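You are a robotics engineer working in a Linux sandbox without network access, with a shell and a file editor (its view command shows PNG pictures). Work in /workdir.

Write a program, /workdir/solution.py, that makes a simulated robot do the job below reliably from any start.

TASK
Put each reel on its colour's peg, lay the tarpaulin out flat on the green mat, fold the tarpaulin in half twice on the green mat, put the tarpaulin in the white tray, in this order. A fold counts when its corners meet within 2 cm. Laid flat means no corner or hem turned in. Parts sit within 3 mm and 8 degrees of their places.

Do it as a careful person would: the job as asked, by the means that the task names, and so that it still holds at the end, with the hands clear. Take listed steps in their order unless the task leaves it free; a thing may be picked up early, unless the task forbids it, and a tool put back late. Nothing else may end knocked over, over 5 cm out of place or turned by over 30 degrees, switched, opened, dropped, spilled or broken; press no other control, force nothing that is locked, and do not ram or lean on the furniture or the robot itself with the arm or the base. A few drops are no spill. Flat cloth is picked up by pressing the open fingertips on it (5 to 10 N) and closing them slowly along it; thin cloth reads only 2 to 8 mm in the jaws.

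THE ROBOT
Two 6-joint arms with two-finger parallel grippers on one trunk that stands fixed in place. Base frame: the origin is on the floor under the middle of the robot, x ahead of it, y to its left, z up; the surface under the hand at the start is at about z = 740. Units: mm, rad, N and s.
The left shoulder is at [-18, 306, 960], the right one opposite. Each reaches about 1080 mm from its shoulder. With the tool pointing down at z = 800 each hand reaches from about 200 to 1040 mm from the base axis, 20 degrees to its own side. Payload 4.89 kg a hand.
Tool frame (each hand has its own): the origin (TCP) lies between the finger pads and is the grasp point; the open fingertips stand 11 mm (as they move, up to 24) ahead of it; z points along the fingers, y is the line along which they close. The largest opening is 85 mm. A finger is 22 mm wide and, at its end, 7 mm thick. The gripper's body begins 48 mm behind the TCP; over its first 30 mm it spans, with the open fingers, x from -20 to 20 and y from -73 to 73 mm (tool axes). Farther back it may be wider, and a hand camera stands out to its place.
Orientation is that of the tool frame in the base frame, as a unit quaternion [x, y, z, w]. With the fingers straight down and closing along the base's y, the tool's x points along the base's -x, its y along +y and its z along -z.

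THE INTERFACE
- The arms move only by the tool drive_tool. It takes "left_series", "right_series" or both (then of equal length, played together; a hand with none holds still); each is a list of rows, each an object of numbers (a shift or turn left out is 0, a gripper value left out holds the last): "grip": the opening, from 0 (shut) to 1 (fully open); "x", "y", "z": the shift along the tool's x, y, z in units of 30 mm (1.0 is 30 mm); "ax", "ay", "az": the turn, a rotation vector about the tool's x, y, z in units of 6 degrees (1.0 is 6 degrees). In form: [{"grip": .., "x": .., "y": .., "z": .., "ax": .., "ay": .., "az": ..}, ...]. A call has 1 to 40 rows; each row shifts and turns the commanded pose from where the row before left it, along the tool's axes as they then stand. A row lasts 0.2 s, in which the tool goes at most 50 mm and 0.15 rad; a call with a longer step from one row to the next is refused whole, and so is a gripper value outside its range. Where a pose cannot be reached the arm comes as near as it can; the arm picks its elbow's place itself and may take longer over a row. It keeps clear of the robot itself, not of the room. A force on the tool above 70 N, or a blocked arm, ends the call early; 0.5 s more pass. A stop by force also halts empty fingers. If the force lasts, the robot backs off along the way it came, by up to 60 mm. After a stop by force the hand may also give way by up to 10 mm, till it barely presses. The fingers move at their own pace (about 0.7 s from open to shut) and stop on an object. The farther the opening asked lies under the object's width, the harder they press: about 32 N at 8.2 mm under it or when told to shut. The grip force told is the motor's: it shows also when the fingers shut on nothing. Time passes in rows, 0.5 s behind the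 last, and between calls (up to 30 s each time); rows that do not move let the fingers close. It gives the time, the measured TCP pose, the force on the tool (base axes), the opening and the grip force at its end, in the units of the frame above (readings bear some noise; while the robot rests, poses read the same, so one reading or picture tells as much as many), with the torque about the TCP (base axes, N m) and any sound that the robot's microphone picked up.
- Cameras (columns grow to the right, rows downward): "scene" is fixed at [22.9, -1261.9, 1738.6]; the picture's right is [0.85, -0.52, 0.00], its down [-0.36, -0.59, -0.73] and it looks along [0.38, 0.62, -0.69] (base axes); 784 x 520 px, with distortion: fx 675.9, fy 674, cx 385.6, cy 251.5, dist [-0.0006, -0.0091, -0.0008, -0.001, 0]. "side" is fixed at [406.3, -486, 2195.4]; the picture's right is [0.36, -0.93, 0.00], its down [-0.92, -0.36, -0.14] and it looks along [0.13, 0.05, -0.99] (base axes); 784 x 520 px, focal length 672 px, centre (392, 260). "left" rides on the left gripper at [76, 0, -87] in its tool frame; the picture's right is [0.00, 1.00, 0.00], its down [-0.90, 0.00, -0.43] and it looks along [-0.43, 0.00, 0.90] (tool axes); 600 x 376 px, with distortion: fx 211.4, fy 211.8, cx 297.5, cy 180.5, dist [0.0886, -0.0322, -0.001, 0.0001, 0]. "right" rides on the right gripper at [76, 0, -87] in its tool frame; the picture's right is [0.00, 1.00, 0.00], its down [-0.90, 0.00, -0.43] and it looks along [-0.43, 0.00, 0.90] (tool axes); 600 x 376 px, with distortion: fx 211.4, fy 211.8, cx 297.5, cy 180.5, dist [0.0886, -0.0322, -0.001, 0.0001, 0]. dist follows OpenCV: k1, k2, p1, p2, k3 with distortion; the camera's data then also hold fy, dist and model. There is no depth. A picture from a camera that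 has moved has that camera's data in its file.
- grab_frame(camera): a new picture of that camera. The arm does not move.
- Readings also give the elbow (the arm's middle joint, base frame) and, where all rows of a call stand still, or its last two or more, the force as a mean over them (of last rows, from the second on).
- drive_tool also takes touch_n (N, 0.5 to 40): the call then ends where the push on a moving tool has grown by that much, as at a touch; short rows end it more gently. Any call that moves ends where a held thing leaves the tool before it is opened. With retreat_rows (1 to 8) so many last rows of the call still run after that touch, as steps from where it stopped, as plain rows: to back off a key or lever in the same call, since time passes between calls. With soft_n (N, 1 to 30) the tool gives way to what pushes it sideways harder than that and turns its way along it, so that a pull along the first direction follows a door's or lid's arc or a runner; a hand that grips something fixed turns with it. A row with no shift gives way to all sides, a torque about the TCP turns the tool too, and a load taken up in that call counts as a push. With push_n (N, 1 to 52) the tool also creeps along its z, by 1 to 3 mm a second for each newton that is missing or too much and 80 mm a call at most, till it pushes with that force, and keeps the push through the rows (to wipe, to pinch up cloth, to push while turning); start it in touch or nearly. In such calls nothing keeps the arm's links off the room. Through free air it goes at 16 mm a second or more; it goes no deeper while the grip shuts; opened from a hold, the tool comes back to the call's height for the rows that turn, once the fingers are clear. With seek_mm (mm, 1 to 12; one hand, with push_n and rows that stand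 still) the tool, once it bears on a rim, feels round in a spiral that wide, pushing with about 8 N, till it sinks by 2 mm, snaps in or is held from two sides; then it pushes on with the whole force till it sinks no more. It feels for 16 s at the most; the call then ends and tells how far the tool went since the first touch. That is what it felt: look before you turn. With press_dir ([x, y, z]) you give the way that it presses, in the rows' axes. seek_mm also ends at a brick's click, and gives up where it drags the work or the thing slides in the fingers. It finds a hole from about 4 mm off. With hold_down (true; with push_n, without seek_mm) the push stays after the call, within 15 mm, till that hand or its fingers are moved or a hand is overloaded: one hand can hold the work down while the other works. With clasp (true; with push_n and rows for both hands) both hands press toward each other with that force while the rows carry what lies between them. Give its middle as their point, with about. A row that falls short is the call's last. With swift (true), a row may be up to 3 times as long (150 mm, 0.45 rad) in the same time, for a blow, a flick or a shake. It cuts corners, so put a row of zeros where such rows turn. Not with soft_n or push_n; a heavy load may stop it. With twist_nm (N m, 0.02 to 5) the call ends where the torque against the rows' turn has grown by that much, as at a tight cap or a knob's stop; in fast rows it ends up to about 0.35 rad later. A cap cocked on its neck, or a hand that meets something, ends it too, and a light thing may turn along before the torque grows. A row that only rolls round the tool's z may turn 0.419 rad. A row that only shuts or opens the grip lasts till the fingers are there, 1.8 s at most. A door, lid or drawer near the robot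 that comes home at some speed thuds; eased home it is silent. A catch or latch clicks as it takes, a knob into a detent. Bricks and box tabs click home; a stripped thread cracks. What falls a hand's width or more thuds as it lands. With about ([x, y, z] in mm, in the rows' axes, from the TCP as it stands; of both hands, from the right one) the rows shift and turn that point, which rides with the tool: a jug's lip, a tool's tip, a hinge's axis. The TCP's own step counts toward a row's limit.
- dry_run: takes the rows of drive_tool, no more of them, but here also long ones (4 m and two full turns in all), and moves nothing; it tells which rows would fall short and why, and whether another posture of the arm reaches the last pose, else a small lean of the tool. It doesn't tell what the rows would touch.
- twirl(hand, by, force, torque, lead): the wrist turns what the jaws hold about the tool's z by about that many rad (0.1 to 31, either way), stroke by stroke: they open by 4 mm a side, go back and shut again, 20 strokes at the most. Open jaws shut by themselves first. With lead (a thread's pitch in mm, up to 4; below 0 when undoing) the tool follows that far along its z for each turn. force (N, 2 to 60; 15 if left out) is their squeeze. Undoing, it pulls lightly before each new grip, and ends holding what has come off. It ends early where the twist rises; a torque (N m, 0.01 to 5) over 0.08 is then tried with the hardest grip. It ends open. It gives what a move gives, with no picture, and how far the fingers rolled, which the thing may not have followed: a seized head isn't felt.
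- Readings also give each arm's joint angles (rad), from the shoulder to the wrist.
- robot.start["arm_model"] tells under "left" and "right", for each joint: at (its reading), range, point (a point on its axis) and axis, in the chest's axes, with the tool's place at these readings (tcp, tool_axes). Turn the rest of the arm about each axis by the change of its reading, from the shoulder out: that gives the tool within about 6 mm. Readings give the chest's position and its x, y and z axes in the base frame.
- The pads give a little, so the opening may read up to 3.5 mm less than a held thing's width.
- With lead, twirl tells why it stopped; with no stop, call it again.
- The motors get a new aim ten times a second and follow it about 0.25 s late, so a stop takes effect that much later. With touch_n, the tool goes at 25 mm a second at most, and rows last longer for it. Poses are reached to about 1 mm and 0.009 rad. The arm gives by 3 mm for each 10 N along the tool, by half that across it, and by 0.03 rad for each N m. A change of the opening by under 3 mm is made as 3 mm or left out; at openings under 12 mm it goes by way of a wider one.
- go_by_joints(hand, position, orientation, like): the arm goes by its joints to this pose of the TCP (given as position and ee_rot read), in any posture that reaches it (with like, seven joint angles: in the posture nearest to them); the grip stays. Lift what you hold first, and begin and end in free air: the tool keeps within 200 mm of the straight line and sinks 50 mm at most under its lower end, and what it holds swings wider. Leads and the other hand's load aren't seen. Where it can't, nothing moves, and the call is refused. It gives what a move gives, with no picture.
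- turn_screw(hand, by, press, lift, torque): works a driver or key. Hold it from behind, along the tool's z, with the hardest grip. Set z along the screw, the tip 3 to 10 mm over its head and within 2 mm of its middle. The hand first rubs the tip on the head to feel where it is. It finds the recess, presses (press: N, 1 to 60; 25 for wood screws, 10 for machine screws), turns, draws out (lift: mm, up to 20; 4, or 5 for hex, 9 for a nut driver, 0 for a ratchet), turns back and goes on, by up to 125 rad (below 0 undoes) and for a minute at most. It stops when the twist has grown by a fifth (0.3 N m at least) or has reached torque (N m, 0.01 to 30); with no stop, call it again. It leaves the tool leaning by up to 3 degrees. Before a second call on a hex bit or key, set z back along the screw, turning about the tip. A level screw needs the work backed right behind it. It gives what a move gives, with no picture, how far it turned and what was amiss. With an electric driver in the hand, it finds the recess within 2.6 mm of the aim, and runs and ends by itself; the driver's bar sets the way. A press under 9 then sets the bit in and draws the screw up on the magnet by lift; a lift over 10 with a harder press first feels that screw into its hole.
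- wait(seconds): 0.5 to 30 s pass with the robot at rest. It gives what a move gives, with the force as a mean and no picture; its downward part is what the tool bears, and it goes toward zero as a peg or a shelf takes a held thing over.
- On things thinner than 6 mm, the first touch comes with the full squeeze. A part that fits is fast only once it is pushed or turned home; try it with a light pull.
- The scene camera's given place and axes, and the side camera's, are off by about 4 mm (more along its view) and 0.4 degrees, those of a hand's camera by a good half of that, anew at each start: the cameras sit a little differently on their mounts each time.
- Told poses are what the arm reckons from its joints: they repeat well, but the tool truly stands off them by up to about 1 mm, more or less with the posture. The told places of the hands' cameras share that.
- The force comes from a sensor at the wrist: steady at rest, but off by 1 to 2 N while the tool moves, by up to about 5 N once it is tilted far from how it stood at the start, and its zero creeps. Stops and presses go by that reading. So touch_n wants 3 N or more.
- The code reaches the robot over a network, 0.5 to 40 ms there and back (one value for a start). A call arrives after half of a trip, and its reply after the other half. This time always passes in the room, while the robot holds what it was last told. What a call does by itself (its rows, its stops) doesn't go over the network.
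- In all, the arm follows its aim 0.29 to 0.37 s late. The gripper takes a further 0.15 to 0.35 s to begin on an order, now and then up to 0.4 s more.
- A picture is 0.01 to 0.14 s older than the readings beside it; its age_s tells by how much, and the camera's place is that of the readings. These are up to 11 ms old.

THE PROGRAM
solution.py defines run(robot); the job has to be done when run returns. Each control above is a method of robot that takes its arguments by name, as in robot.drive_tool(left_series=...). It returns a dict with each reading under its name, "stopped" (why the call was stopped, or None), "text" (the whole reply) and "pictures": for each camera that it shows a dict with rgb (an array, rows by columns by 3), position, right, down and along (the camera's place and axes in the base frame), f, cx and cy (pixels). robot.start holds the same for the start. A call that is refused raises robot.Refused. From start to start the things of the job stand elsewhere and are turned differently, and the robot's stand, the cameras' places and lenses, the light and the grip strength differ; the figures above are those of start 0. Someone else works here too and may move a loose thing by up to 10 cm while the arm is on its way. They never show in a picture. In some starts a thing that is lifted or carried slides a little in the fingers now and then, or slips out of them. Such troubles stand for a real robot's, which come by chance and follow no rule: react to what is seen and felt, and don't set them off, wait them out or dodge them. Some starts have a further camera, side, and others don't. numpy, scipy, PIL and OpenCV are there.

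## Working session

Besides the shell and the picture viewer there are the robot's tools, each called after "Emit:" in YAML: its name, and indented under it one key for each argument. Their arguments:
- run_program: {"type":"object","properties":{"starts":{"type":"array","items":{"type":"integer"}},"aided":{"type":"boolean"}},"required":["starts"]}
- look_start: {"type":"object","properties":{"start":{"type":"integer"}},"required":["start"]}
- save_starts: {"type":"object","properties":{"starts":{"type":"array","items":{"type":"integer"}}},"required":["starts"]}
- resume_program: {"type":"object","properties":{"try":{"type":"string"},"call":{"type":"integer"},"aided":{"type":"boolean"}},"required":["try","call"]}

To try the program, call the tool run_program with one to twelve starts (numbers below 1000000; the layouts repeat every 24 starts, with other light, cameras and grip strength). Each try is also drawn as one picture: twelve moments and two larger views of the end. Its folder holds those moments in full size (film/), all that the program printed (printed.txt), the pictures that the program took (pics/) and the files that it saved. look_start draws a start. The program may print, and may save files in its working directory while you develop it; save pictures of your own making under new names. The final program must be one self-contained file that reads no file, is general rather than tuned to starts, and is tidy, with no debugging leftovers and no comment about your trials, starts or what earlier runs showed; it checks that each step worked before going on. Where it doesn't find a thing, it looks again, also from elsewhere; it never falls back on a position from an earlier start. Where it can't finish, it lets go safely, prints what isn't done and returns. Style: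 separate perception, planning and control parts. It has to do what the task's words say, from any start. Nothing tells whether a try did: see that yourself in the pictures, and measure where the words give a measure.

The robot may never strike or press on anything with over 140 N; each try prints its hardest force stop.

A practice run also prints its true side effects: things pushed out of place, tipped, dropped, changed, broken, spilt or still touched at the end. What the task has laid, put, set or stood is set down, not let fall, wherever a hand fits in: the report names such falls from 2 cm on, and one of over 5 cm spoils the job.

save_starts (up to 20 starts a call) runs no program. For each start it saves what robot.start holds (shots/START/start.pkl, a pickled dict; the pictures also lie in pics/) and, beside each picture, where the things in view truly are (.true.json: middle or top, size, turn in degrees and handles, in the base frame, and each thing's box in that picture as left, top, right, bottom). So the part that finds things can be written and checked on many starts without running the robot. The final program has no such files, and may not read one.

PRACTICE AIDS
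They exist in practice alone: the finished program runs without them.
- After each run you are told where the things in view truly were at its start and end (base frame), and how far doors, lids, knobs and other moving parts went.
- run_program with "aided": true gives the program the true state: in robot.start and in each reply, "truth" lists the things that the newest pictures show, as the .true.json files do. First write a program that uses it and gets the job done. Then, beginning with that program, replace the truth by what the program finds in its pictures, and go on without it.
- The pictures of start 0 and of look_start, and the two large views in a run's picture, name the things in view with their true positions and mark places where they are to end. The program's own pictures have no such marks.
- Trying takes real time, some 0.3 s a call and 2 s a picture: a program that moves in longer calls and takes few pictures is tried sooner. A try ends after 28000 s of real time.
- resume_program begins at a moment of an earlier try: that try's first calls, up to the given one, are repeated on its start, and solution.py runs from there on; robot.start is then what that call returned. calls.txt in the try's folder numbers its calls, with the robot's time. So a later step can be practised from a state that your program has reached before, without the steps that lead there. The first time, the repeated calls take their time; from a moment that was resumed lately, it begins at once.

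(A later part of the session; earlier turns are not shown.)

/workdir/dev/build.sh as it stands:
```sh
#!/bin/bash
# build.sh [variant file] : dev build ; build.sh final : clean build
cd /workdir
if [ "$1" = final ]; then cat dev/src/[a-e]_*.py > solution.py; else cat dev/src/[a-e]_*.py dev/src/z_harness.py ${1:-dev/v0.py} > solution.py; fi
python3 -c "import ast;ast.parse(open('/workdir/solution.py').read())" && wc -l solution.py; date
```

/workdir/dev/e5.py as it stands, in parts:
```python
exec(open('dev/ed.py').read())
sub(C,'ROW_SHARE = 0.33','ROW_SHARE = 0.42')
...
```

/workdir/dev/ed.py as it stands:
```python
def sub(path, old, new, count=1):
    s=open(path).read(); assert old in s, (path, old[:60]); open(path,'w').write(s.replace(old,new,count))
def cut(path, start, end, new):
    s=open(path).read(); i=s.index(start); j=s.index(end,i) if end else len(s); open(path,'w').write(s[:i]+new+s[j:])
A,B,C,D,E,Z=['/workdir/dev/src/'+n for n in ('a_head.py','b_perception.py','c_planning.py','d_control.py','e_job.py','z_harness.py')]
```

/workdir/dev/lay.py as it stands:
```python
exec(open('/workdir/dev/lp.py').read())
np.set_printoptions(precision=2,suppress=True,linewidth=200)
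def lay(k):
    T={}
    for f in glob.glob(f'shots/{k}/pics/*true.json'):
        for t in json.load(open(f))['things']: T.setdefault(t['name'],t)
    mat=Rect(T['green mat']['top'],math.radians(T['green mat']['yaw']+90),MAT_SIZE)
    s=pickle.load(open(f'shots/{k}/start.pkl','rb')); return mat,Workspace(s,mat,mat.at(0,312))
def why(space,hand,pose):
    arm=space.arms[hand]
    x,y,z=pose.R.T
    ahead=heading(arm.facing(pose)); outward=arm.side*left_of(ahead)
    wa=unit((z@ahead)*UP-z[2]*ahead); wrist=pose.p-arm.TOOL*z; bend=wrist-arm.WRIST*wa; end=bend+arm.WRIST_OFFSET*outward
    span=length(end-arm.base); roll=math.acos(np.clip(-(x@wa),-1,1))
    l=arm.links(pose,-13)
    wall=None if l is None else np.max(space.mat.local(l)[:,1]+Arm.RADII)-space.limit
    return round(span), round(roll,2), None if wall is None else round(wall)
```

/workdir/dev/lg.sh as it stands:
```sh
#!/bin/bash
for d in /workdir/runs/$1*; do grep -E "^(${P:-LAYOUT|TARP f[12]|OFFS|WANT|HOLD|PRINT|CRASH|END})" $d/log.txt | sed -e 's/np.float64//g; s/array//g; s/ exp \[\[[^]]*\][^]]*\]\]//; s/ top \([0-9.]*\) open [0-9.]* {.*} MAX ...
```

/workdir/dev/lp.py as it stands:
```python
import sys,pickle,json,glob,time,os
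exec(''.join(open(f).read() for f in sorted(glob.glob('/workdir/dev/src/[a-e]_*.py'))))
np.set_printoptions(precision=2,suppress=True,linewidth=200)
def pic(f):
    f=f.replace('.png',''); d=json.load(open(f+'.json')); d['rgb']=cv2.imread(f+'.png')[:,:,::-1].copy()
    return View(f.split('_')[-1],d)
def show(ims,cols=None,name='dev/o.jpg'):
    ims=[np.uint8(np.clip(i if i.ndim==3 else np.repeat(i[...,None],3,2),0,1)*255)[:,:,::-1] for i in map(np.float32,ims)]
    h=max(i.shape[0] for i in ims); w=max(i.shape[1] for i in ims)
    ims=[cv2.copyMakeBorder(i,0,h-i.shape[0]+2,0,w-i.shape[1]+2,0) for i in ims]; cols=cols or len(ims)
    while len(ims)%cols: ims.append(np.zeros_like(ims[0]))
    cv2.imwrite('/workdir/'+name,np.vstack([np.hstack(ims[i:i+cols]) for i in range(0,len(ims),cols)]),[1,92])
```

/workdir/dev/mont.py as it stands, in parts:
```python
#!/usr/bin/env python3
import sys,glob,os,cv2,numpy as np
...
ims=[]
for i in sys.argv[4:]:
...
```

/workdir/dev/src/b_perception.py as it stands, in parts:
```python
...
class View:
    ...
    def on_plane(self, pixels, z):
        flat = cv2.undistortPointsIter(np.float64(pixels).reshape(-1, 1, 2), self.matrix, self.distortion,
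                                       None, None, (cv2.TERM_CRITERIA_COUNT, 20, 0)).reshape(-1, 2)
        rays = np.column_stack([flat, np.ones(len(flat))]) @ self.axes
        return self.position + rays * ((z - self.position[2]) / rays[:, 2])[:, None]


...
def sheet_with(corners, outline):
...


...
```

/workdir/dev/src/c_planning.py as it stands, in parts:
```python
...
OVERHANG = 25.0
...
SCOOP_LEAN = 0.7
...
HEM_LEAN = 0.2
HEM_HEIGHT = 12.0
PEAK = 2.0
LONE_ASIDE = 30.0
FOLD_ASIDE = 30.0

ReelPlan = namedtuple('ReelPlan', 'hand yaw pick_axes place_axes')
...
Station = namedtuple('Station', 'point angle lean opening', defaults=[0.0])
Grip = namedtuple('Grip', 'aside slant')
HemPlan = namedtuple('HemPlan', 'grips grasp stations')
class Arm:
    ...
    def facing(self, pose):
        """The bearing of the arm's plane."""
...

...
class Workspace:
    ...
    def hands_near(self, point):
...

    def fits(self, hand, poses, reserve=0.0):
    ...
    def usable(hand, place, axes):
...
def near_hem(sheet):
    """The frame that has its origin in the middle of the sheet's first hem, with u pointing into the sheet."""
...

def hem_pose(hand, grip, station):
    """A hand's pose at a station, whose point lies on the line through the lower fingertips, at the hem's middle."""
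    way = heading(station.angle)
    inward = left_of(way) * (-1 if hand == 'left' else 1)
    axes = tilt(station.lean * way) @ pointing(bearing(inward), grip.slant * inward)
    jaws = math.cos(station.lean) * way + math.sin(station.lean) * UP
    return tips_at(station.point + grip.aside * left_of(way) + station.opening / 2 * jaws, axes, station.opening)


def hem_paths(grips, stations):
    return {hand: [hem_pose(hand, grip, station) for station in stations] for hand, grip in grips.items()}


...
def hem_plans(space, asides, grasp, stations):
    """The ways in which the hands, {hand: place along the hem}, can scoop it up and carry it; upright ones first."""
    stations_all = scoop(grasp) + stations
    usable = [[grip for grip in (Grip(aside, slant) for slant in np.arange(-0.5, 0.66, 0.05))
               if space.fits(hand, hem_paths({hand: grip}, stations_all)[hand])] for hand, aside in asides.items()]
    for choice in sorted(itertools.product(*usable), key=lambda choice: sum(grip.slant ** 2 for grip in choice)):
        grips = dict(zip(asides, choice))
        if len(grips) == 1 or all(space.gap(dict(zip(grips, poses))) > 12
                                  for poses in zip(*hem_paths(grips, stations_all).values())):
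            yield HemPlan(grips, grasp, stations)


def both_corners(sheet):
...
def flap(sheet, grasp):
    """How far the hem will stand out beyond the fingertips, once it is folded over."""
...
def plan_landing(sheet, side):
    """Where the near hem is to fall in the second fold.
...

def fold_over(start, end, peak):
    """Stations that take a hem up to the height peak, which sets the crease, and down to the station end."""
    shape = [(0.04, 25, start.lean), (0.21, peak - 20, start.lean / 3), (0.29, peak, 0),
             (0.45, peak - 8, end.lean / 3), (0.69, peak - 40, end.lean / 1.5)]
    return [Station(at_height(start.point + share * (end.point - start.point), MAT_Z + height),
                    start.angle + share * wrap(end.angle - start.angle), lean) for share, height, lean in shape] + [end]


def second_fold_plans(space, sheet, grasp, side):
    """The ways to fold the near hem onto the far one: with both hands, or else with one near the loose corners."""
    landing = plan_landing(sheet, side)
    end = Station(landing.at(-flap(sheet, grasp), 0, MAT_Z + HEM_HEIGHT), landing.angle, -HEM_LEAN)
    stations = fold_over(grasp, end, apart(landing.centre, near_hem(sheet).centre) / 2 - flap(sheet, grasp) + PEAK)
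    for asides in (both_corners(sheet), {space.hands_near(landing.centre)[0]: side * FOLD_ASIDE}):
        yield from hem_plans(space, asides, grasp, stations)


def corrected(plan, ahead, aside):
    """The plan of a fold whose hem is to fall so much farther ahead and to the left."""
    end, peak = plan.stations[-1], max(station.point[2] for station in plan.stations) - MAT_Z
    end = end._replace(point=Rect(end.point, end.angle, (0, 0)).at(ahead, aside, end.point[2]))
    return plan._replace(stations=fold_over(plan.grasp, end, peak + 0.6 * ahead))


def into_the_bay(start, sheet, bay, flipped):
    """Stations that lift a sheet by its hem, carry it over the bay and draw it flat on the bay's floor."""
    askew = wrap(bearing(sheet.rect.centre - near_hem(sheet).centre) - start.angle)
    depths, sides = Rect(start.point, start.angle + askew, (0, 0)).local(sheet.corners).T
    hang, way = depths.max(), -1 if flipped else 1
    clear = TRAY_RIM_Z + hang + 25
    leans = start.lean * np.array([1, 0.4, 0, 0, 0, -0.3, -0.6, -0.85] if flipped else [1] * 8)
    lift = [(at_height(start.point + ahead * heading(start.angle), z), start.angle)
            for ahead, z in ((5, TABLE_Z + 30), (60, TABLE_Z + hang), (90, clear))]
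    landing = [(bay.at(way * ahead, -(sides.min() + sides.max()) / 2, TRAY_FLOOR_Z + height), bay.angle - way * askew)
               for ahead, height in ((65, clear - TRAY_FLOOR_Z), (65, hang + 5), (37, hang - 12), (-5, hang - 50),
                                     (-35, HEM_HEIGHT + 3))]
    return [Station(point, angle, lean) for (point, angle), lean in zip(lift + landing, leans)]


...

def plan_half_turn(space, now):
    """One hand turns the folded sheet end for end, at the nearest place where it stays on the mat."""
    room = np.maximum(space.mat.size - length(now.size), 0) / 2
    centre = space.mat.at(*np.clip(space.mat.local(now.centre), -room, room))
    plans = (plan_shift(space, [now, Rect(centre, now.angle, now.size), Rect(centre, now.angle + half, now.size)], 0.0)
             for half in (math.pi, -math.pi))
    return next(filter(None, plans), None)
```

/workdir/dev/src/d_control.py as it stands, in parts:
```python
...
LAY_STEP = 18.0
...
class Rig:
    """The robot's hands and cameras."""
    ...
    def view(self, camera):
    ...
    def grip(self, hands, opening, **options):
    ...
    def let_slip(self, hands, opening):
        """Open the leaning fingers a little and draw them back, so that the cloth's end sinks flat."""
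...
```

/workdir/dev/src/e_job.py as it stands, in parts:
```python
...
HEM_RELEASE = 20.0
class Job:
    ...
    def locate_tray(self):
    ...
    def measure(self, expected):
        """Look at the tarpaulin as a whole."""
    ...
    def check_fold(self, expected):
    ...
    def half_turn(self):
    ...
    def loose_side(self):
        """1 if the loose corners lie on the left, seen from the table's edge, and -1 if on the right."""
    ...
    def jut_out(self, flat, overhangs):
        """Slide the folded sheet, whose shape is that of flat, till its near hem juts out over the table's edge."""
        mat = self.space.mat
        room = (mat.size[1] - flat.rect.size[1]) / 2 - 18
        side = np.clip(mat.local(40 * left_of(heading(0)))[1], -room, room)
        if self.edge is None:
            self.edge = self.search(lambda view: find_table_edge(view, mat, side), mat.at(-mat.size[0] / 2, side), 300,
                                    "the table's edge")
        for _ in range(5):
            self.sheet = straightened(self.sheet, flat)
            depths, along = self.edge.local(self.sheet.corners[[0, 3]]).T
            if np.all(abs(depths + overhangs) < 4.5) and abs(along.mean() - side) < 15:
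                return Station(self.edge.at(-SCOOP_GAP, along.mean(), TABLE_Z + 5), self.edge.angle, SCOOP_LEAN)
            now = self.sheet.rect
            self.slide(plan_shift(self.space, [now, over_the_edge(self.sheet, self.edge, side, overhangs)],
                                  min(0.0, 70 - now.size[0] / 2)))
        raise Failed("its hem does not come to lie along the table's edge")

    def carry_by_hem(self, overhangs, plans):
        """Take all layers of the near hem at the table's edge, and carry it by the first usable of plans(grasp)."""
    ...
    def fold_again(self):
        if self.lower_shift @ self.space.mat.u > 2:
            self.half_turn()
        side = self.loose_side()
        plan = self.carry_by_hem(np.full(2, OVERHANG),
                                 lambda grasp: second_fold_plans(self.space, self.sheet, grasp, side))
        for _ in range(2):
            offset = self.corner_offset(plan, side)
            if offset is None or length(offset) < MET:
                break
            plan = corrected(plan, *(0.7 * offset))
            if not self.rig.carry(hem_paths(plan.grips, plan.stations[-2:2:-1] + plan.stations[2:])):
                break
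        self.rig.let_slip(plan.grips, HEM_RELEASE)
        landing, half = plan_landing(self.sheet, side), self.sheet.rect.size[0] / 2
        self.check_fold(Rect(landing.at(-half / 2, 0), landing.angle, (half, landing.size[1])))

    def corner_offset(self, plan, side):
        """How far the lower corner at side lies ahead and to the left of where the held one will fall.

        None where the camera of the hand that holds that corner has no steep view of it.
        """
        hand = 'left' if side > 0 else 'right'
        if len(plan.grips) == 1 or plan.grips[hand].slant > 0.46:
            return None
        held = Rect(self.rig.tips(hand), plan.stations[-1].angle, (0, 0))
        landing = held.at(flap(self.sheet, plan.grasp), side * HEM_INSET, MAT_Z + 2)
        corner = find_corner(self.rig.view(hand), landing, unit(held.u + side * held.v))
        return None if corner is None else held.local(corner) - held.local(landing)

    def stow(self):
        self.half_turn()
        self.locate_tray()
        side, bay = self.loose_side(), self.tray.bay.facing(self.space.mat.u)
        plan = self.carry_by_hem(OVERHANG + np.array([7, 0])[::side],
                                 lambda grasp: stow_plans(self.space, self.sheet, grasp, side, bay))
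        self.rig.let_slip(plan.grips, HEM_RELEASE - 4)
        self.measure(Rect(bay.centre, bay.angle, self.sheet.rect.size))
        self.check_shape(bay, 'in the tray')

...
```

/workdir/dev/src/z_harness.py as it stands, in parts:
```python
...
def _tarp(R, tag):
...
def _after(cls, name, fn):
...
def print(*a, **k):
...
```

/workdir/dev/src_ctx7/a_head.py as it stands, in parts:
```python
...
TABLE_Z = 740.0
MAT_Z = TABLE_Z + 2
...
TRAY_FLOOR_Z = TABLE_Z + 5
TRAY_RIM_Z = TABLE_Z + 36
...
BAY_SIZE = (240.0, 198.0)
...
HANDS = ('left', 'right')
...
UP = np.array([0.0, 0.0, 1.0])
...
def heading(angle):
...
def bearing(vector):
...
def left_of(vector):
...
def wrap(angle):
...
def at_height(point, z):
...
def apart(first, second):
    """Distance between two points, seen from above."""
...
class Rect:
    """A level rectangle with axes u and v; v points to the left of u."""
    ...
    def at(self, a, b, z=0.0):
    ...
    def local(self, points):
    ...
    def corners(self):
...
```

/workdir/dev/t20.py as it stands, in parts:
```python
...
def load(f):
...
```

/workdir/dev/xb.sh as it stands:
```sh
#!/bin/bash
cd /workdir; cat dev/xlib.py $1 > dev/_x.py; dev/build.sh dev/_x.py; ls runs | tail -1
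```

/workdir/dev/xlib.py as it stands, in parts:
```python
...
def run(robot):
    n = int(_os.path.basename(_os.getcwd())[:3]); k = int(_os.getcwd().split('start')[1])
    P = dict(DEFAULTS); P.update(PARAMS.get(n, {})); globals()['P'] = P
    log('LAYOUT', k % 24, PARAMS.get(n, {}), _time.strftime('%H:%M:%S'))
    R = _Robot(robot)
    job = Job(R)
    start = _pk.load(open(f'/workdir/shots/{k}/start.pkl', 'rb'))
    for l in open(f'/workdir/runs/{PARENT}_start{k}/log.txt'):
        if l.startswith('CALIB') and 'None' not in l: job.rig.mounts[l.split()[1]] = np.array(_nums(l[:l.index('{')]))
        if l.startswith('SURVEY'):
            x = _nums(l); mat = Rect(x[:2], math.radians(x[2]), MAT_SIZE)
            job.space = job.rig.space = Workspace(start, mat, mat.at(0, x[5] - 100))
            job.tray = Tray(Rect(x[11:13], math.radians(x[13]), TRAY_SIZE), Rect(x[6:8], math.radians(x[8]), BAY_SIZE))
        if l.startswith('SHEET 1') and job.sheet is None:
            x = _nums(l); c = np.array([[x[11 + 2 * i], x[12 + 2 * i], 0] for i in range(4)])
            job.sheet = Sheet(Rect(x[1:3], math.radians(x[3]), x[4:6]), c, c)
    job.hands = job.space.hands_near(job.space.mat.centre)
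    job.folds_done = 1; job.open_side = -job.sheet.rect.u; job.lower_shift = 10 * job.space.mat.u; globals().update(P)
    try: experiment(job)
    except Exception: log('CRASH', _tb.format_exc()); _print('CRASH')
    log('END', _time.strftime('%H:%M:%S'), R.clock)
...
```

View /workdir/dev/o.jpg

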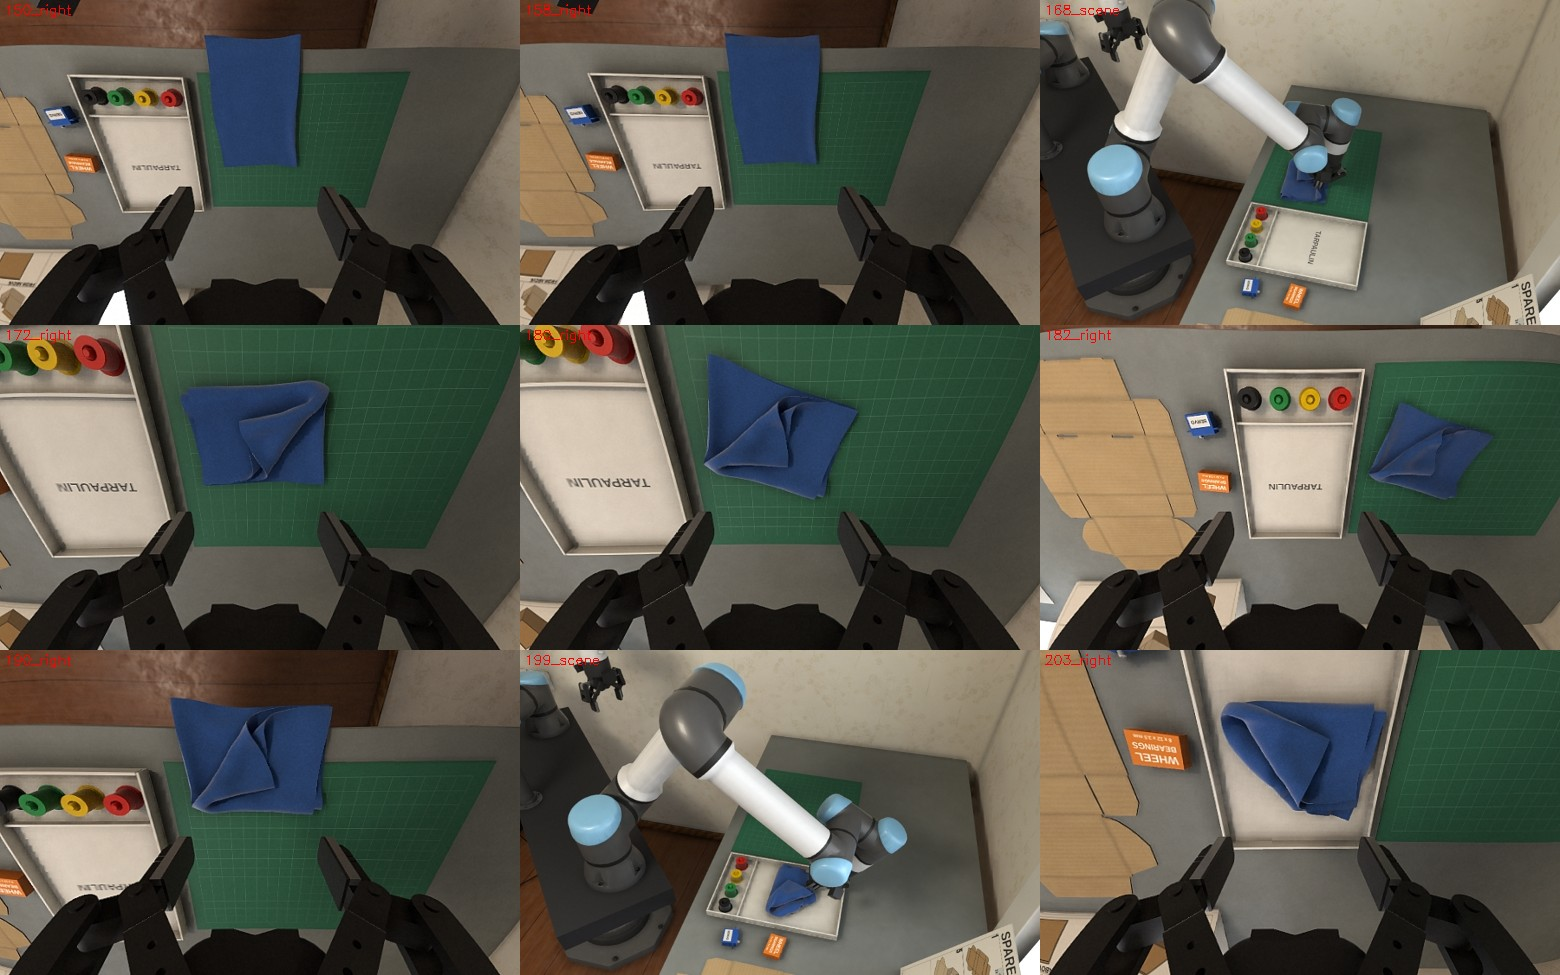

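```bash
cd /workdir; grep -n -E "SHEET 2" runs/040_start962/log.txt | head -1 | sed 's/array//g'; grep -B1 -m1 "SHEET 2" runs/040_start962/log.txt | head -1; grep -n "grab_frame" runs/040_start962/calls.txt | tail -5; sed -i "s#shots/{k}/start.pkl#shots/{k % 24}/start.pkl#" dev/xlib.py
```

```text
165:SHEET 2 [[684.3 153.6] 3.4 [131.2 183.5]] exp [[673.6 147.5] 6.9 [136.9 170.6]] [[626, 58], [753, 66], [746, 249], [612, 242]]
  #133 grab left
135:135 236.6 s grab_frame
142:142 253.8 s grab_frame
144:144 256.3 s grab_frame
151:151 267.9 s grab_frame
164:164 298.9 s grab_frame
```

```bash
cd /workdir; cat > dev/x10.py <<'EOF'
PARENT = '040'
DEFAULTS = {'FLIP': False, 'OVER': 25., 'ASIDE': 0., 'TURN': 0}
PARAMS = {}
def _kt(rig, r, paths, step):
    if step == LAY_STEP: rig.view('scene'); rig.view('right'); _tarp(rig.robot, 'carry')
_after(Rig, 'keeps_to', _kt)
def experiment(job):
    job.folds_done = 2
    job.measure(Rect((684.3, 153.6), math.radians(3.4), (131, 183)))
    bay = job.tray.bay.facing(job.space.mat.u)
    plan = job.carry_by_hem(np.full(2, OVER), lambda grasp: hem_plans(job.space, {'left': ASIDE}, grasp, into_the_bay(grasp, job.sheet, bay, FLIP)))
    job.rig.let_slip(plan.grips, 16)
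    job.measure(Rect(bay.centre, bay.angle, job.sheet.rect.size))
EOF
dev/xb.sh dev/x10.py
```

```text
1927 solution.py
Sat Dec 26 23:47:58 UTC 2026
040_start983
```

Emit:
resume_program:
  try: "040_start962"
  call: 135
  aided: true

```text
start 962: the program ran to its end; ended at 277 s after 26 calls; force stops 0; side effects: none; picture: runs/041_start962/film.png
truly, at the start (base frame, mm): red strap reel middle [742.0, 225.0, 755.0], turned -7.0 degrees; yellow strap reel middle [786.0, 170.0, 755.0], turned -126.0 degrees; green strap reel middle [670.0, 137.0, 755.0], turned -120.0 degrees; black strap reel middle [819.0, 83.0, 755.0], turned 10.0 degrees; tarpaulin middle [671.0, 569.0, 741.0], its own corners [[862.0, 699.0, 742.0], [511.0, 699.0, 743.0], [483.0, 449.0, 741.0], [843.0, 431.0, 743.0]], 100% lying open; green mat top [710.0, 240.0, 742.0], turned -90.0 degrees; white tray top [753.0, -95.0, 745.0], turned -90.0 degrees; white tray middle [715.0, -95.0, 758.0], turned -90.0 degrees; spare servo middle [632.0, -255.0, 750.0], turned -82.0 degrees; bearing packet middle [740.0, -255.0, 749.0], turned -96.0 degrees; spares box left front ear middle [625.0, -337.0, 741.0], turned to -0.0 degrees (shut 90.0, open 0.0); spares box left side middle [714.0, -337.0, 741.0], turned to -0.0 degrees (shut 90.0, open 0.0); spares box left back ear middle [802.0, -337.0, 741.0], turned to 0.0 degrees (shut 90.0, open 0.0); spares box left lid wing middle [892.0, -347.0, 741.0], turned to 0.0 degrees (shut 90.0, open 0.0)
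truly, at the end (base frame, mm): red strap reel middle [589.0, -22.0, 758.0], turned -8.0 degrees; yellow strap reel middle [590.0, -71.0, 758.0], turned -126.0 degrees; green strap reel middle [589.0, -121.0, 758.0], turned -121.0 degrees; black strap reel middle [589.0, -170.0, 758.0], turned 10.0 degrees; tarpaulin middle [754.0, -91.0, 764.0], its own corners [[827.0, -156.0, 746.0], [827.0, -130.0, 746.0], [815.0, -132.0, 746.0], [797.0, -122.0, 746.0]], 21% lying open; green mat top [710.0, 240.0, 742.0], turned -90.0 degrees; white tray top [753.0, -95.0, 745.0], turned -90.0 degrees; white tray middle [715.0, -95.0, 758.0], turned -90.0 degrees; bearing packet middle [740.0, -255.0, 749.0], turned -96.0 degrees; spare servo middle [632.0, -255.0, 750.0], turned -82.0 degrees; spares box left back ear middle [802.0, -337.0, 741.0], turned to 0.0 degrees (shut 90.0, open 0.0); spares box left side middle [714.0, -337.0, 741.0], turned to -0.0 degrees (shut 90.0, open 0.0); spares box left lid wing middle [892.0, -347.0, 741.0], turned to 0.0 degrees (shut 90.0, open 0.0); spares box left front ear middle [625.0, -337.0, 741.0], turned to -0.0 degrees (shut 90.0, open 0.0); spares box back wall middle [803.0, -450.0, 741.0], turned to -0.0 degrees (shut 90.0, open 0.0); spares box middle [714.0, -450.0, 741.0], turned -90.0 degrees
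truly, parts that move: spares box left front ear turns from 90 (shut) to 0 (open) degrees: -0 at the start, -0 to -0 on the way, -0 at the end; spares box left side turns from 90 (shut) to 0 (open) degrees: -0 at the start, -0 to -0 on the way, -0 at the end; spares box left back ear turns from 90 (shut) to 0 (open) degrees: 0 at the start, 0 to 0 on the way, 0 at the end; spares box left lid wing turns from 90 (shut) to 0 (open) degrees: 0 at the start, 0 to 0 on the way, 0 at the end; spares box inner wall turns from 90 (shut) to 0 (open) degrees: -0 at the start, -0 to -0 on the way, -0 at the end; spares box wall top turns from 90 (shut) to 0 (open) degrees: -0 at the start, -0 to -0 on the way, -0 at the end; spares box front wall turns from 90 (shut) to 0 (open) degrees: -0 at the start, -0 to -0 on the way, -0 at the end; spares box right front ear turns from 90 (shut) to 0 (open) degrees: -0 at the start, -0 to -0 on the way, -0 at the end
```

```bash
cd /workdir; P='TARP|HOLD|PRINT|CRASH' dev/lg.sh 041 170; python3 dev/mont.py 041_start962 3 520 -6 -5 -4 -3 -2 -1
```

```text
TARP f2 [[754,67,748],[752,75,746],[755,71,744],[746,74,743]] top 762.0 MAX 11.7
TARP f2 [[603,52,748],[601,59,746],[604,55,744],[596,59,743]] top 760.0 MAX 11.1
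HOLD True {'left': ([ 0.,-0.])} open [8.4,84.7]
TARP carry [[811,-135,798],[817,-124,792],[811,-126,784],[797,-127,793]] top 939.0 MAX 20.2
TARP carry [[827,-156,746],[827,-130,746],[815,-132,746],[797,-122,746]] top 789.0 MAX 45.3
TARP f2 [[827,-156,746],[827,-130,746],[815,-132,746],[797,-122,746]] top 788.0 MAX 45.3
```

View /workdir/dev/o.jpg

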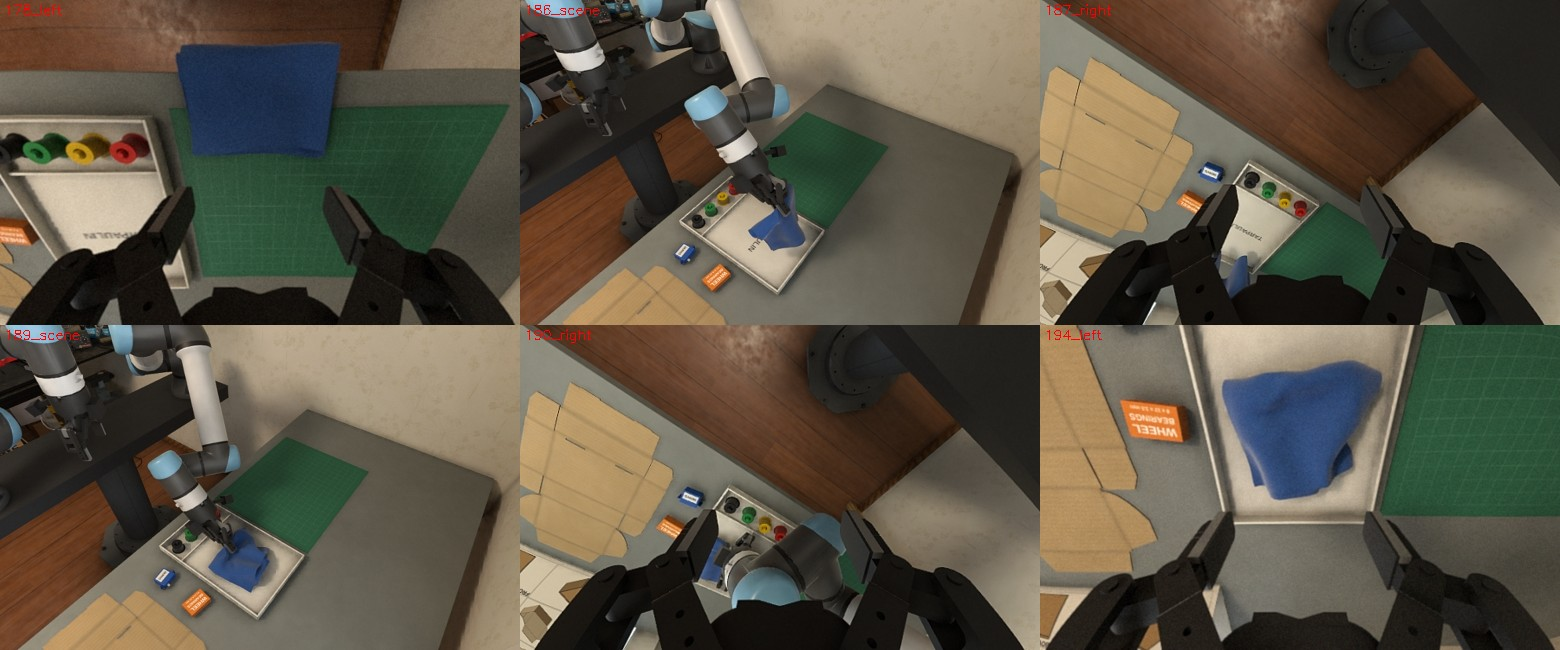

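```bash
cd /workdir; cat > dev/t27.py <<'EOF'
exec(open('/workdir/dev/lay.py').read())
mat,space=lay(0)
for h in HANDS: print(h,space.arms[h].base,mat.local(space.arms[h].base))
s=pickle.load(open('shots/0/start.pkl','rb')); print(s['arm_model']['left']['range'])
bay=Rect(mat.at(43,-335),mat.angle,BAY_SIZE)
print('left span at far point (u,v,h) by slant (rows) and lean (cols)')
def tab(u,v,h,ang,hand='left',leans=(-1.2,-0.9,-0.6,-0.3,0,0.3,0.6,0.9,1.2)):
    print('at',u,v,h,round(math.degrees(ang)),leans)
    for sl in (0,0.2,0.4,0.6,0.8):
        print('  ',sl,[why(space,hand,hem_pose(hand,Grip(0,sl),Station(mat.at(u,v,745+h),mat.angle+ang,l)))[:2] for l in leans])
tab(-45,-385,130,math.pi/2)
tab(-45,-285,15,math.pi/2)
tab(55,-262,130,0)
tab(-45,-262,15,0)
EOF
python3 dev/t27.py
```

```text
left [ 60.  419.8 960. ] [-1013.85   199.26]
right [  60.  -420.2  960. ] [-419.88 -394.71]
[[-2.96706, 2.96706], [-1.65806, 1.95477], [0.0, 0.0], [0.03491, 2.86234], [-1.15192, 4.76475], [-2.96706, 2.96706], [-3.05433, 3.05433]]
left span at far point (u,v,h) by slant (rows) and lean (cols)
at -45 -385 130 90 (-1.2, -0.9, -0.6, -0.3, 0, 0.3, 0.6, 0.9, 1.2)
   0 [(929, 0.52), (936, 0.38), (962, 0.35), (998, 0.37), (1039, 0.42), (1083, 0.5), (1127, 0.63), (1170, 0.81), (1217, 1.09)]
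   0.2 [(903, 0.84), (898, 0.59), (919, 0.48), (952, 0.44), (992, 0.44), (1034, 0.47), (1076, 0.55), (1116, 0.69), (1161, 0.97)]
   0.4 [(880, 1.02), (870, 0.75), (884, 0.58), (914, 0.49), (950, 0.43), (989, 0.41), (1026, 0.43), (1060, 0.51), (1095, 0.73)]
   0.6 [(861, 1.13), (850, 0.86), (860, 0.66), (883, 0.52), (915, 0.41), (949, 0.33), (981, 0.28), (1008, 0.24), (1029, 0.27)]
   0.8 [(850, 1.19), (840, 0.93), (846, 0.71), (864, 0.52), (890, 0.37), (918, 0.23), (947, 0.08), (973, 0.09), (999, 0.37)]
at -45 -285 15 90 (-1.2, -0.9, -0.6, -0.3, 0, 0.3, 0.6, 0.9, 1.2)
   0 [(901, 0.28), (901, 0.23), (917, 0.24), (943, 0.28), (977, 0.34), (1015, 0.42), (1056, 0.54), (1098, 0.73), (1147, 1.02)]
   0.2 [(878, 0.69), (864, 0.46), (874, 0.38), (898, 0.35), (930, 0.35), (967, 0.38), (1005, 0.45), (1044, 0.59), (1088, 0.86)]
   0.4 [(859, 0.94), (837, 0.65), (840, 0.49), (860, 0.4), (889, 0.35), (924, 0.32), (958, 0.33), (991, 0.38), (1023, 0.56)]
   0.6 [(842, 1.08), (819, 0.78), (818, 0.58), (833, 0.44), (858, 0.33), (888, 0.24), (920, 0.17), (949, 0.1), (973, 0.02)]
   0.8 [(830, 1.16), (810, 0.87), (807, 0.64), (818, 0.46), (838, 0.29), (864, 0.14), (893, 0.02), (924, 0.22), (961, 0.55)]
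at 55 -262 130 0 (-1.2, -0.9, -0.6, -0.3, 0, 0.3, 0.6, 0.9, 1.2)
   0 [(1356, 1.48), (1298, 1.41), (1228, 1.36), (1151, 1.31), (1072, 1.28), (998, 1.27), (939, 1.29), (902, 1.34), (897, 1.43)]
   0.2 [(1333, 1.49), (1274, 1.43), (1205, 1.38), (1128, 1.34), (1050, 1.32), (979, 1.32), (921, 1.34), (886, 1.39), (880, 1.46)]
   0.4 [(1303, 1.5), (1245, 1.45), (1178, 1.4), (1104, 1.37), (1031, 1.35), (964, 1.35), (911, 1.37), (879, 1.42), (874, 1.48)]
   0.6 [(1267, 1.5), (1211, 1.46), (1147, 1.42), (1080, 1.39), (1013, 1.37), (954, 1.38), (909, 1.4), (883, 1.44), (881, 1.49)]
   0.8 [(1225, 1.51), (1173, 1.46), (1115, 1.43), (1055, 1.4), (999, 1.39), (951, 1.4), (916, 1.42), (899, 1.45), (901, 1.5)]
at -45 -262 15 0 (-1.2, -0.9, -0.6, -0.3, 0, 0.3, 0.6, 0.9, 1.2)
   0 [(1257, 1.48), (1195, 1.4), (1122, 1.34), (1044, 1.29), (967, 1.25), (898, 1.24), (846, 1.26), (821, 1.32), (829, 1.41)]
   0.2 [(1233, 1.48), (1170, 1.42), (1098, 1.36), (1020, 1.32), (945, 1.29), (878, 1.29), (828, 1.31), (804, 1.36), (811, 1.44)]
   0.4 [(1203, 1.49), (1141, 1.43), (1070, 1.39), (996, 1.35), (925, 1.33), (863, 1.33), (818, 1.35), (797, 1.4), (804, 1.47)]
   0.6 [(1167, 1.5), (1107, 1.45), (1041, 1.4), (973, 1.37), (909, 1.36), (855, 1.36), (818, 1.38), (802, 1.42), (811, 1.48)]
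   0.8 [(1125, 1.5), (1070, 1.45), (1010, 1.41), (952, 1.38), (898, 1.37), (855, 1.38), (828, 1.4), (819, 1.44), (830, 1.5)]
```

```bash
cd /workdir; cp -r dev/src dev/src_ctx9a; cat > /tmp/e.py <<'EOF'
exec(open('dev/ed.py').read())
sub(C,"LONE_ASIDE = 30.0\nFOLD_ASIDE = 30.0\n","HITCH = 130.0\nDRAG_MARKS = ((-95, 215, 25), (-35, 135, 50), (-15, 80, 50), (10, 15, 30), (60, -70, 20))\n")
cut(C,"def fold_over(","def into_the_bay(",'''def fold_over(start, end, peak):
    """Stations that take a hem from start up to the height peak, which sets the crease, and down to end."""
    shape = [(0.04, 25, start.lean), (0.21, peak - 20, start.lean / 3), (0.29, peak, 0),
             (0.45, peak - 8, end.lean / 3), (0.69, peak - 40, end.lean / 1.5)]
    return [start] + [Station(at_height(start.point + share * (end.point - start.point), MAT_Z + height),
                              start.angle + share * wrap(end.angle - start.angle), lean)
                      for share, height, lean in shape] + [end]


def second_fold_plans(space, sheet, grasp, side):
    """The ways to fold the near hem onto the far one.

    Where an arm is too short for that, the sheet is first drawn to the mat's near edge and the hands lean forward.
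    """
    landing = plan_landing(sheet, side)
    half = apart(landing.centre, near_hem(sheet).centre) / 2
    room = space.mat.local(landing.centre)[0] - half + space.mat.size[0] / 2
    for back, lean in [(0, -HEM_LEAN)] + [(room, lean) for lean in np.arange(-HEM_LEAN, 0.5, 0.1)]:
        shift = -back * heading(grasp.angle)
        start = grasp._replace(point=grasp.point + shift + 0.1 * back * UP)
        end = Station(landing.at(-flap(sheet, grasp), 0, MAT_Z + HEM_HEIGHT) + shift, landing.angle, lean)
        yield from hem_plans(space, both_corners(sheet), grasp, fold_over(start, end, half - flap(sheet, grasp) + PEAK))


def corrected(plan, ahead, aside):
    """The plan of a fold whose hem is to fall so much farther ahead and to the left."""
    end, peak = plan.stations[-1], max(station.point[2] for station in plan.stations) - MAT_Z
    end = end._replace(point=Rect(end.point, end.angle, (0, 0)).at(ahead, aside, end.point[2]))
    return plan._replace(stations=fold_over(plan.stations[0], end, peak + 0.6 * ahead))


''')
cut(C,"def into_the_bay(","def plan_half_turn(",'''def laid_in_the_bay(start, sheet, bay):
    """Stations that lift a sheet by its hem, carry it over the bay and draw it flat on the bay's floor."""
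    askew = wrap(bearing(sheet.rect.centre - near_hem(sheet).centre) - start.angle)
    depths, sides = Rect(start.point, start.angle + askew, (0, 0)).local(sheet.corners).T
    hang = depths.max()
    clear = TRAY_RIM_Z + hang + 25
    lift = [Station(at_height(start.point + ahead * heading(start.angle), z), start.angle, start.lean)
            for ahead, z in ((5, TABLE_Z + 30), (60, TABLE_Z + hang), (90, clear))]
    landing = ((65, clear - TRAY_FLOOR_Z), (65, hang + 5), (37, hang - 12), (-5, hang - 50), (-35, HEM_HEIGHT + 3))
    return lift + [Station(bay.at(ahead, -(sides.min() + sides.max()) / 2, TRAY_FLOOR_Z + height), bay.angle - askew,
                           start.lean) for ahead, height in landing]


def drawn_into_the_bay(start, aside, sheet, bay):
    """Stations that draw a sheet by one corner over the mat and the tray's rim, so that it trails and stays flat."""
    angle, corner = start.angle, start.point + aside * left_of(heading(start.angle))
    diagonal = bearing(sheet.rect.centre - corner) - angle
    marks = [corner + 40 * (UP / 2 - left_of(heading(angle)))] + [bay.at(a, b, TABLE_Z + z) for a, b, z in DRAG_MARKS]
    stations = []
    for mark in marks:
        for place in np.linspace(corner, mark, 5)[1:]:
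            angle -= (place - corner) @ left_of(heading(angle + diagonal)) / HITCH
            corner = place
            stations.append(Station(corner - aside * left_of(heading(angle)), angle, start.lean))
    return stations


def both_reach(space, bay):
    """Whether both hands can hold a hem over the far end of the bay."""
    station = Station(bay.at(65, 0, TRAY_RIM_Z + 100), bay.angle, SCOOP_LEAN)
    return any(hem_plans(space, {'left': 70.0, 'right': -70.0}, station, []))


def stow_plans(space, sheet, grasp, bay):
    """The ways to get the folded sheet into the bay; hanging from one hand, it would curl up."""
    asides = both_corners(sheet)
    yield from hem_plans(space, asides, grasp, laid_in_the_bay(grasp, sheet, bay))
    for hand in space.hands_near(bay.centre):
        yield from hem_plans(space, {hand: asides['right']}, grasp,
                             drawn_into_the_bay(grasp, asides['right'], sheet, bay))


''')
sub(E,"side = np.clip(mat.local(40 * left_of(heading(0)))[1], -room, room)","side = np.clip((40 - mat.at(-mat.size[0] / 2, 0)[1]) / mat.v[1], -room, room)")
sub(E,"plan.stations[-2:2:-1] + plan.stations[2:]","plan.stations[-2:3:-1] + plan.stations[3:]")
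sub(E,"""        landing, half = plan_landing(self.sheet, side), self.sheet.rect.size[0] / 2
        self.check_fold(Rect(landing.at(-half / 2, 0), landing.angle, (half, landing.size[1])))
""","""        end, size = plan.stations[-1], self.sheet.rect.size / (2, 1)
        middle = end.point + (flap(self.sheet, plan.grasp) - size[0] / 2) * heading(end.angle)
        self.check_fold(Rect(middle, end.angle, size))
""")
sub(E,"if len(plan.grips) == 1 or plan.grips[hand].slant > 0.46:","if plan.grips[hand].slant > 0.46:")
cut(E,"    def stow(self):","        self.rig.let_slip(plan.grips, HEM_RELEASE - 4)","""    def stow(self):
        self.locate_tray()
        bay, overhangs = self.tray.bay.facing(self.space.mat.u), np.full(2, OVERHANG)
        if both_reach(self.space, bay):
            self.half_turn()
            overhangs += np.array([7, 0])[::self.loose_side()]
        plan = self.carry_by_hem(overhangs, lambda grasp: stow_plans(self.space, self.sheet, grasp, bay))
""")
EOF
python3 /tmp/e.py; cat > dev/t15.py <<'EOF'
exec(open('/workdir/dev/lay.py').read())
for k in (0,1,2,4,5,6,8,9,10,11,13):
    mat,space=lay(k)
    side=np.clip((40 - mat.at(-mat.size[0] / 2, 0)[1]) / mat.v[1],-97,97)
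    g=Station(mat.at(-215,side,745),mat.angle,SCOOP_LEAN)
    sh=sheet_with(np.array([mat.at(-235,side-86),mat.at(40,side-68),mat.at(34,side+112),mat.at(-235,side+86)]),None)
    t=time.time(); p=next(second_fold_plans(space,sh,g,-1),None)
    sh=sheet_with(Rect(mat.at(-170,side),mat.angle,(137,180)).corners(),None)
    bay=Rect(mat.at(43,-335),mat.angle,BAY_SIZE)
    q=next(stow_plans(space,sh,g,bay),None)
    print(k,round(side),both_reach(space,bay),[x and ({h:np.round(v,1) for h,v in x.grips.items()},round(x.stations[-1].lean,2),mat.local(x.stations[-1].point).round()) for x in (p,q)],round(time.time()-t,1))
    if k==0 and q:
        for s in q.stations[3::4]: print('   ',bay.local(s.point-70*left_of(heading(s.angle))).round(),round(s.point[2]-740),round(math.degrees(s.angle-mat.angle)))
EOF
python3 dev/t15.py | sed 's/array//g; s/np.float64//g'
```

```text
0 97 False [({'left': ([66., -0.]), 'right': ([-66.,   0.])}, (0.2), ([-57., 111.])), None] 0.3
1 -97 True [({'left': ([66., -0.]), 'right': ([-66.,   0.])}, -0.2, ([  5., -83.])), ({'left': ([70., -0.]), 'right': ([-70.,  -0.])}, 0.7, ([   8., -335.]))] 0.1
2 -97 True [({'left': ([66., -0.]), 'right': ([-66.,   0.])}, -0.2, ([  5., -83.])), ({'left': ([70., -0.]), 'right': ([-70.,  -0.])}, 0.7, ([   8., -335.]))] 0.1
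4 -97 True [({'left': ([66., -0.]), 'right': ([-66.,   0.])}, -0.2, ([  5., -83.])), ({'left': ([70., -0.]), 'right': ([-70.,  -0.])}, 0.7, ([   8., -335.]))] 0.1
5 -97 True [({'left': ([66. , -0.2]), 'right': ([-66. ,   0.2])}, -0.2, ([  5., -83.])), ({'left': ([70. , -0.2]), 'right': ([-70. ,   0.1])}, 0.7, ([   8., -335.]))] 0.1
6 -97 True [({'left': ([66., -0.]), 'right': ([-66. ,   0.1])}, -0.2, ([  5., -83.])), ({'left': ([70., -0.]), 'right': ([-70.,  -0.])}, 0.7, ([   8., -335.]))] 0.1
8 -97 True [({'left': ([66., -0.]), 'right': ([-66.,   0.])}, -0.2, ([  5., -83.])), ({'left': ([70., -0.]), 'right': ([-70.,  -0.])}, 0.7, ([   8., -335.]))] 0.1
9 -97 True [({'left': ([66., -0.]), 'right': ([-66.,   0.])}, -0.2, ([  5., -83.])), ({'left': ([70., -0.]), 'right': ([-70.,  -0.])}, 0.7, ([   8., -335.]))] 0.1
10 -97 True [({'left': ([66., -0.]), 'right': ([-66.,   0.])}, -0.2, ([  5., -83.])), ({'left': ([70., -0.]), 'right': ([-70.,  -0.])}, 0.7, ([   8., -335.]))] 0.1
11 -97 True [({'left': ([66., -0.]), 'right': ([-66. ,   0.5])}, -0.2, ([  5., -83.])), ({'left': ([70., -0.]), 'right': ([-70.,  -0.])}, 0.7, ([   8., -335.]))] 0.1
13 -97 True [({'left': ([66., -0.]), 'right': ([-66.,   0.])}, -0.2, ([  5., -83.])), ({'left': ([70., -0.]), 'right': ([-70.,  -0.])}, 0.7, ([   8., -335.]))] 0.1
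```

```bash
cd /workdir; cat > /tmp/t.py <<'EOF'
exec(open('/workdir/dev/lay.py').read())
mat,space=lay(0); side=97
g=Station(mat.at(-215,side,745),mat.angle,SCOOP_LEAN)
sh=sheet_with(Rect(mat.at(-170,side),mat.angle,(137,180)).corners(),None)
bay=Rect(mat.at(43,-335),mat.angle,BAY_SIZE)
for s in [g]+drawn_into_the_bay(g,-70,sh,bay)[1::2]:
    print('   ',bay.local(s.point-70*left_of(heading(s.angle))).round(),round(s.point[2]-740),round(math.degrees(s.angle-mat.angle)),[why(space,'right',hem_pose('right',Grip(-70,sl),s)) for sl in (-0.3,0,0.3)])
EOF
python3 /tmp/t.py
```

```text
    [-258.  362.] 5 0 [(384, 0.21, -246), (309, 0.51, -325), (253, 0.76, -376)]
    [-258.  342.] 15 5 [(349, 0.34, -280), (276, 0.64, -359), (220, 0.9, -399)]
    [-258.  322.] 25 9 [(315, 0.46, -312), (245, 0.76, -391), (189, 1.02, -421)]
    [-176.  268.] 25 48 [(189, 1.72, -447), (155, 1.98, None), (156, 2.33, None)]
    [-95. 215.] 25 72 [(174, 2.53, None), (209, 2.84, -529), (284, 3.13, None)]
    [-65. 175.] 38 71 [(175, 2.66, -557), (225, 2.96, None), (308, 3.06, None)]
    [-35. 135.] 50 71 [(187, 2.78, -597), (250, 3.07, None), (338, 2.97, None)]
    [-25. 108.] 50 67 [(185, 2.78, -622), (248, 3.07, None), (336, 2.98, None)]
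    [-15.  80.] 50 64 [(186, 2.79, -647), (250, 3.08, None), (339, 2.97, None)]
    [-2. 47.] 40 61 [(194, 2.83, -678), (257, 3.11, None), (347, 2.94, None)]
    [10. 15.] 30 60 [(205, 2.87, None), (270, 3.14, None), (360, 2.91, None)]
    [ 35. -27.] 25 61 [(238, 2.99, None), (310, 3.03, None), (402, 2.84, -731)]
    [ 60. -70.] 20 62 [(275, 3.09, None), (351, 2.95, None), (444, 2.77, -754)]
```

```bash
cd /workdir; cat > /tmp/e.py <<'EOF'
exec(open('dev/ed.py').read())
sub(C,"'Grip', 'aside slant'","'Grip', 'aside slant camera_side'")
sub(C,"def hem_pose(hand, grip, station):","def hem_pose(grip, station):")
sub(C,"inward = left_of(way) * (-1 if hand == 'left' else 1)","inward = -grip.camera_side * left_of(way)")
sub(C,"[hem_pose(hand, grip, station) for station in stations]","[hem_pose(grip, station) for station in stations]")
sub(C,"""    usable = [[grip for grip in (Grip(aside, slant) for slant in np.arange(-0.5, 0.66, 0.05))
               if space.fits(hand, hem_paths({hand: grip}, stations_all)[hand])] for hand, aside in asides.items()]
""","""    usable = []
    for hand, aside in asides.items():
        camera_sides = (np.sign(aside),) if len(asides) == 2 else (1, -1)
        grips = (Grip(aside, *way) for way in itertools.product(np.arange(-0.5, 0.66, 0.05), camera_sides))
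        usable.append([grip for grip in grips if space.fits(hand, (hem_pose(grip, at) for at in stations_all))])
""")
sub(C,"angle, start.lean))\n    return stations","angle, DRAG_LEAN))\n    return stations")
sub(C,"HITCH = 130.0\n","HITCH = 130.0\nDRAG_LEAN = 0.45\n")
sub(C,"((-95, 215, 25), (-35, 135, 50), (-15, 80, 50), (10, 15, 30), (60, -70, 20))","((-100, 215, 25), (-50, 135, 50), (-25, 80, 50), (5, 20, 30), (70, -72, 20))")
EOF
python3 /tmp/e.py; python3 dev/t15.py | sed 's/array//g; s/np.float64//g' | head -9
cat > dev/x9.py <<'EOF'
PARENT = '034'
DEFAULTS = {}
PARAMS = {}
def _cs(rig, r, paths):
    rig.view('scene'); _tarp(rig.robot, 'carry')
_after(Rig, 'carry', _cs)
_kt = Rig.keeps_to
def _kt2(rig, paths, step):
    if len(paths) == 2 or step != LAY_STEP: return _kt(rig, paths, step)
    (h, p), = paths.items()
    for i in range(0, len(p), 4):
        r = _kt(rig, {h: p[i:i + 4]}, step); rig.view('scene'); _tarp(rig.robot, 'carry')
    return r
Rig.keeps_to = _kt2
def experiment(job):
    job.measure(Rect((620.4, -457.6), math.radians(40.6), (181.5, 273.3)))
    job.open_side = -job.space.mat.v; job.lower_shift = -job.space.mat.u
    job.fold_again()
    job.stow()
EOF
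dev/xb.sh dev/x9.py
```

```text
0 97 False [({'left': ([66., -0.,  1.]), 'right': ([-66.,   0.,  -1.])}, (0.2), ([-57., 111.])), ({'right': ([-70.,  -0.,   1.])}, 0.45, ([  49., -378.]))] 0.3
    [-258.  322.] 25 9
    [-100.  215.] 25 71
    [-50. 135.] 50 68
    [-25.  80.] 50 64
    [ 5. 20.] 30 62
    [ 70. -72.] 20 66
1 -97 True [({'left': ([66., -0.,  1.]), 'right': ([-66.,   0.,  -1.])}, -0.2, ([  5., -83.])), ({'left': ([70., -0.,  1.]), 'right': ([-70.,  -0.,  -1.])}, 0.7, ([   8., -335.]))] 0.1
2 -97 True [({'left': ([66., -0.,  1.]), 'right': ([-66.,   0.,  -1.])}, -0.2, ([  5., -83.])), ({'left': ([70., -0.,  1.]), 'right': ([-70.,  -0.,  -1.])}, 0.7, ([   8., -335.]))] 0.1
1962 solution.py
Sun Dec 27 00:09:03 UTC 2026
041_start962
```

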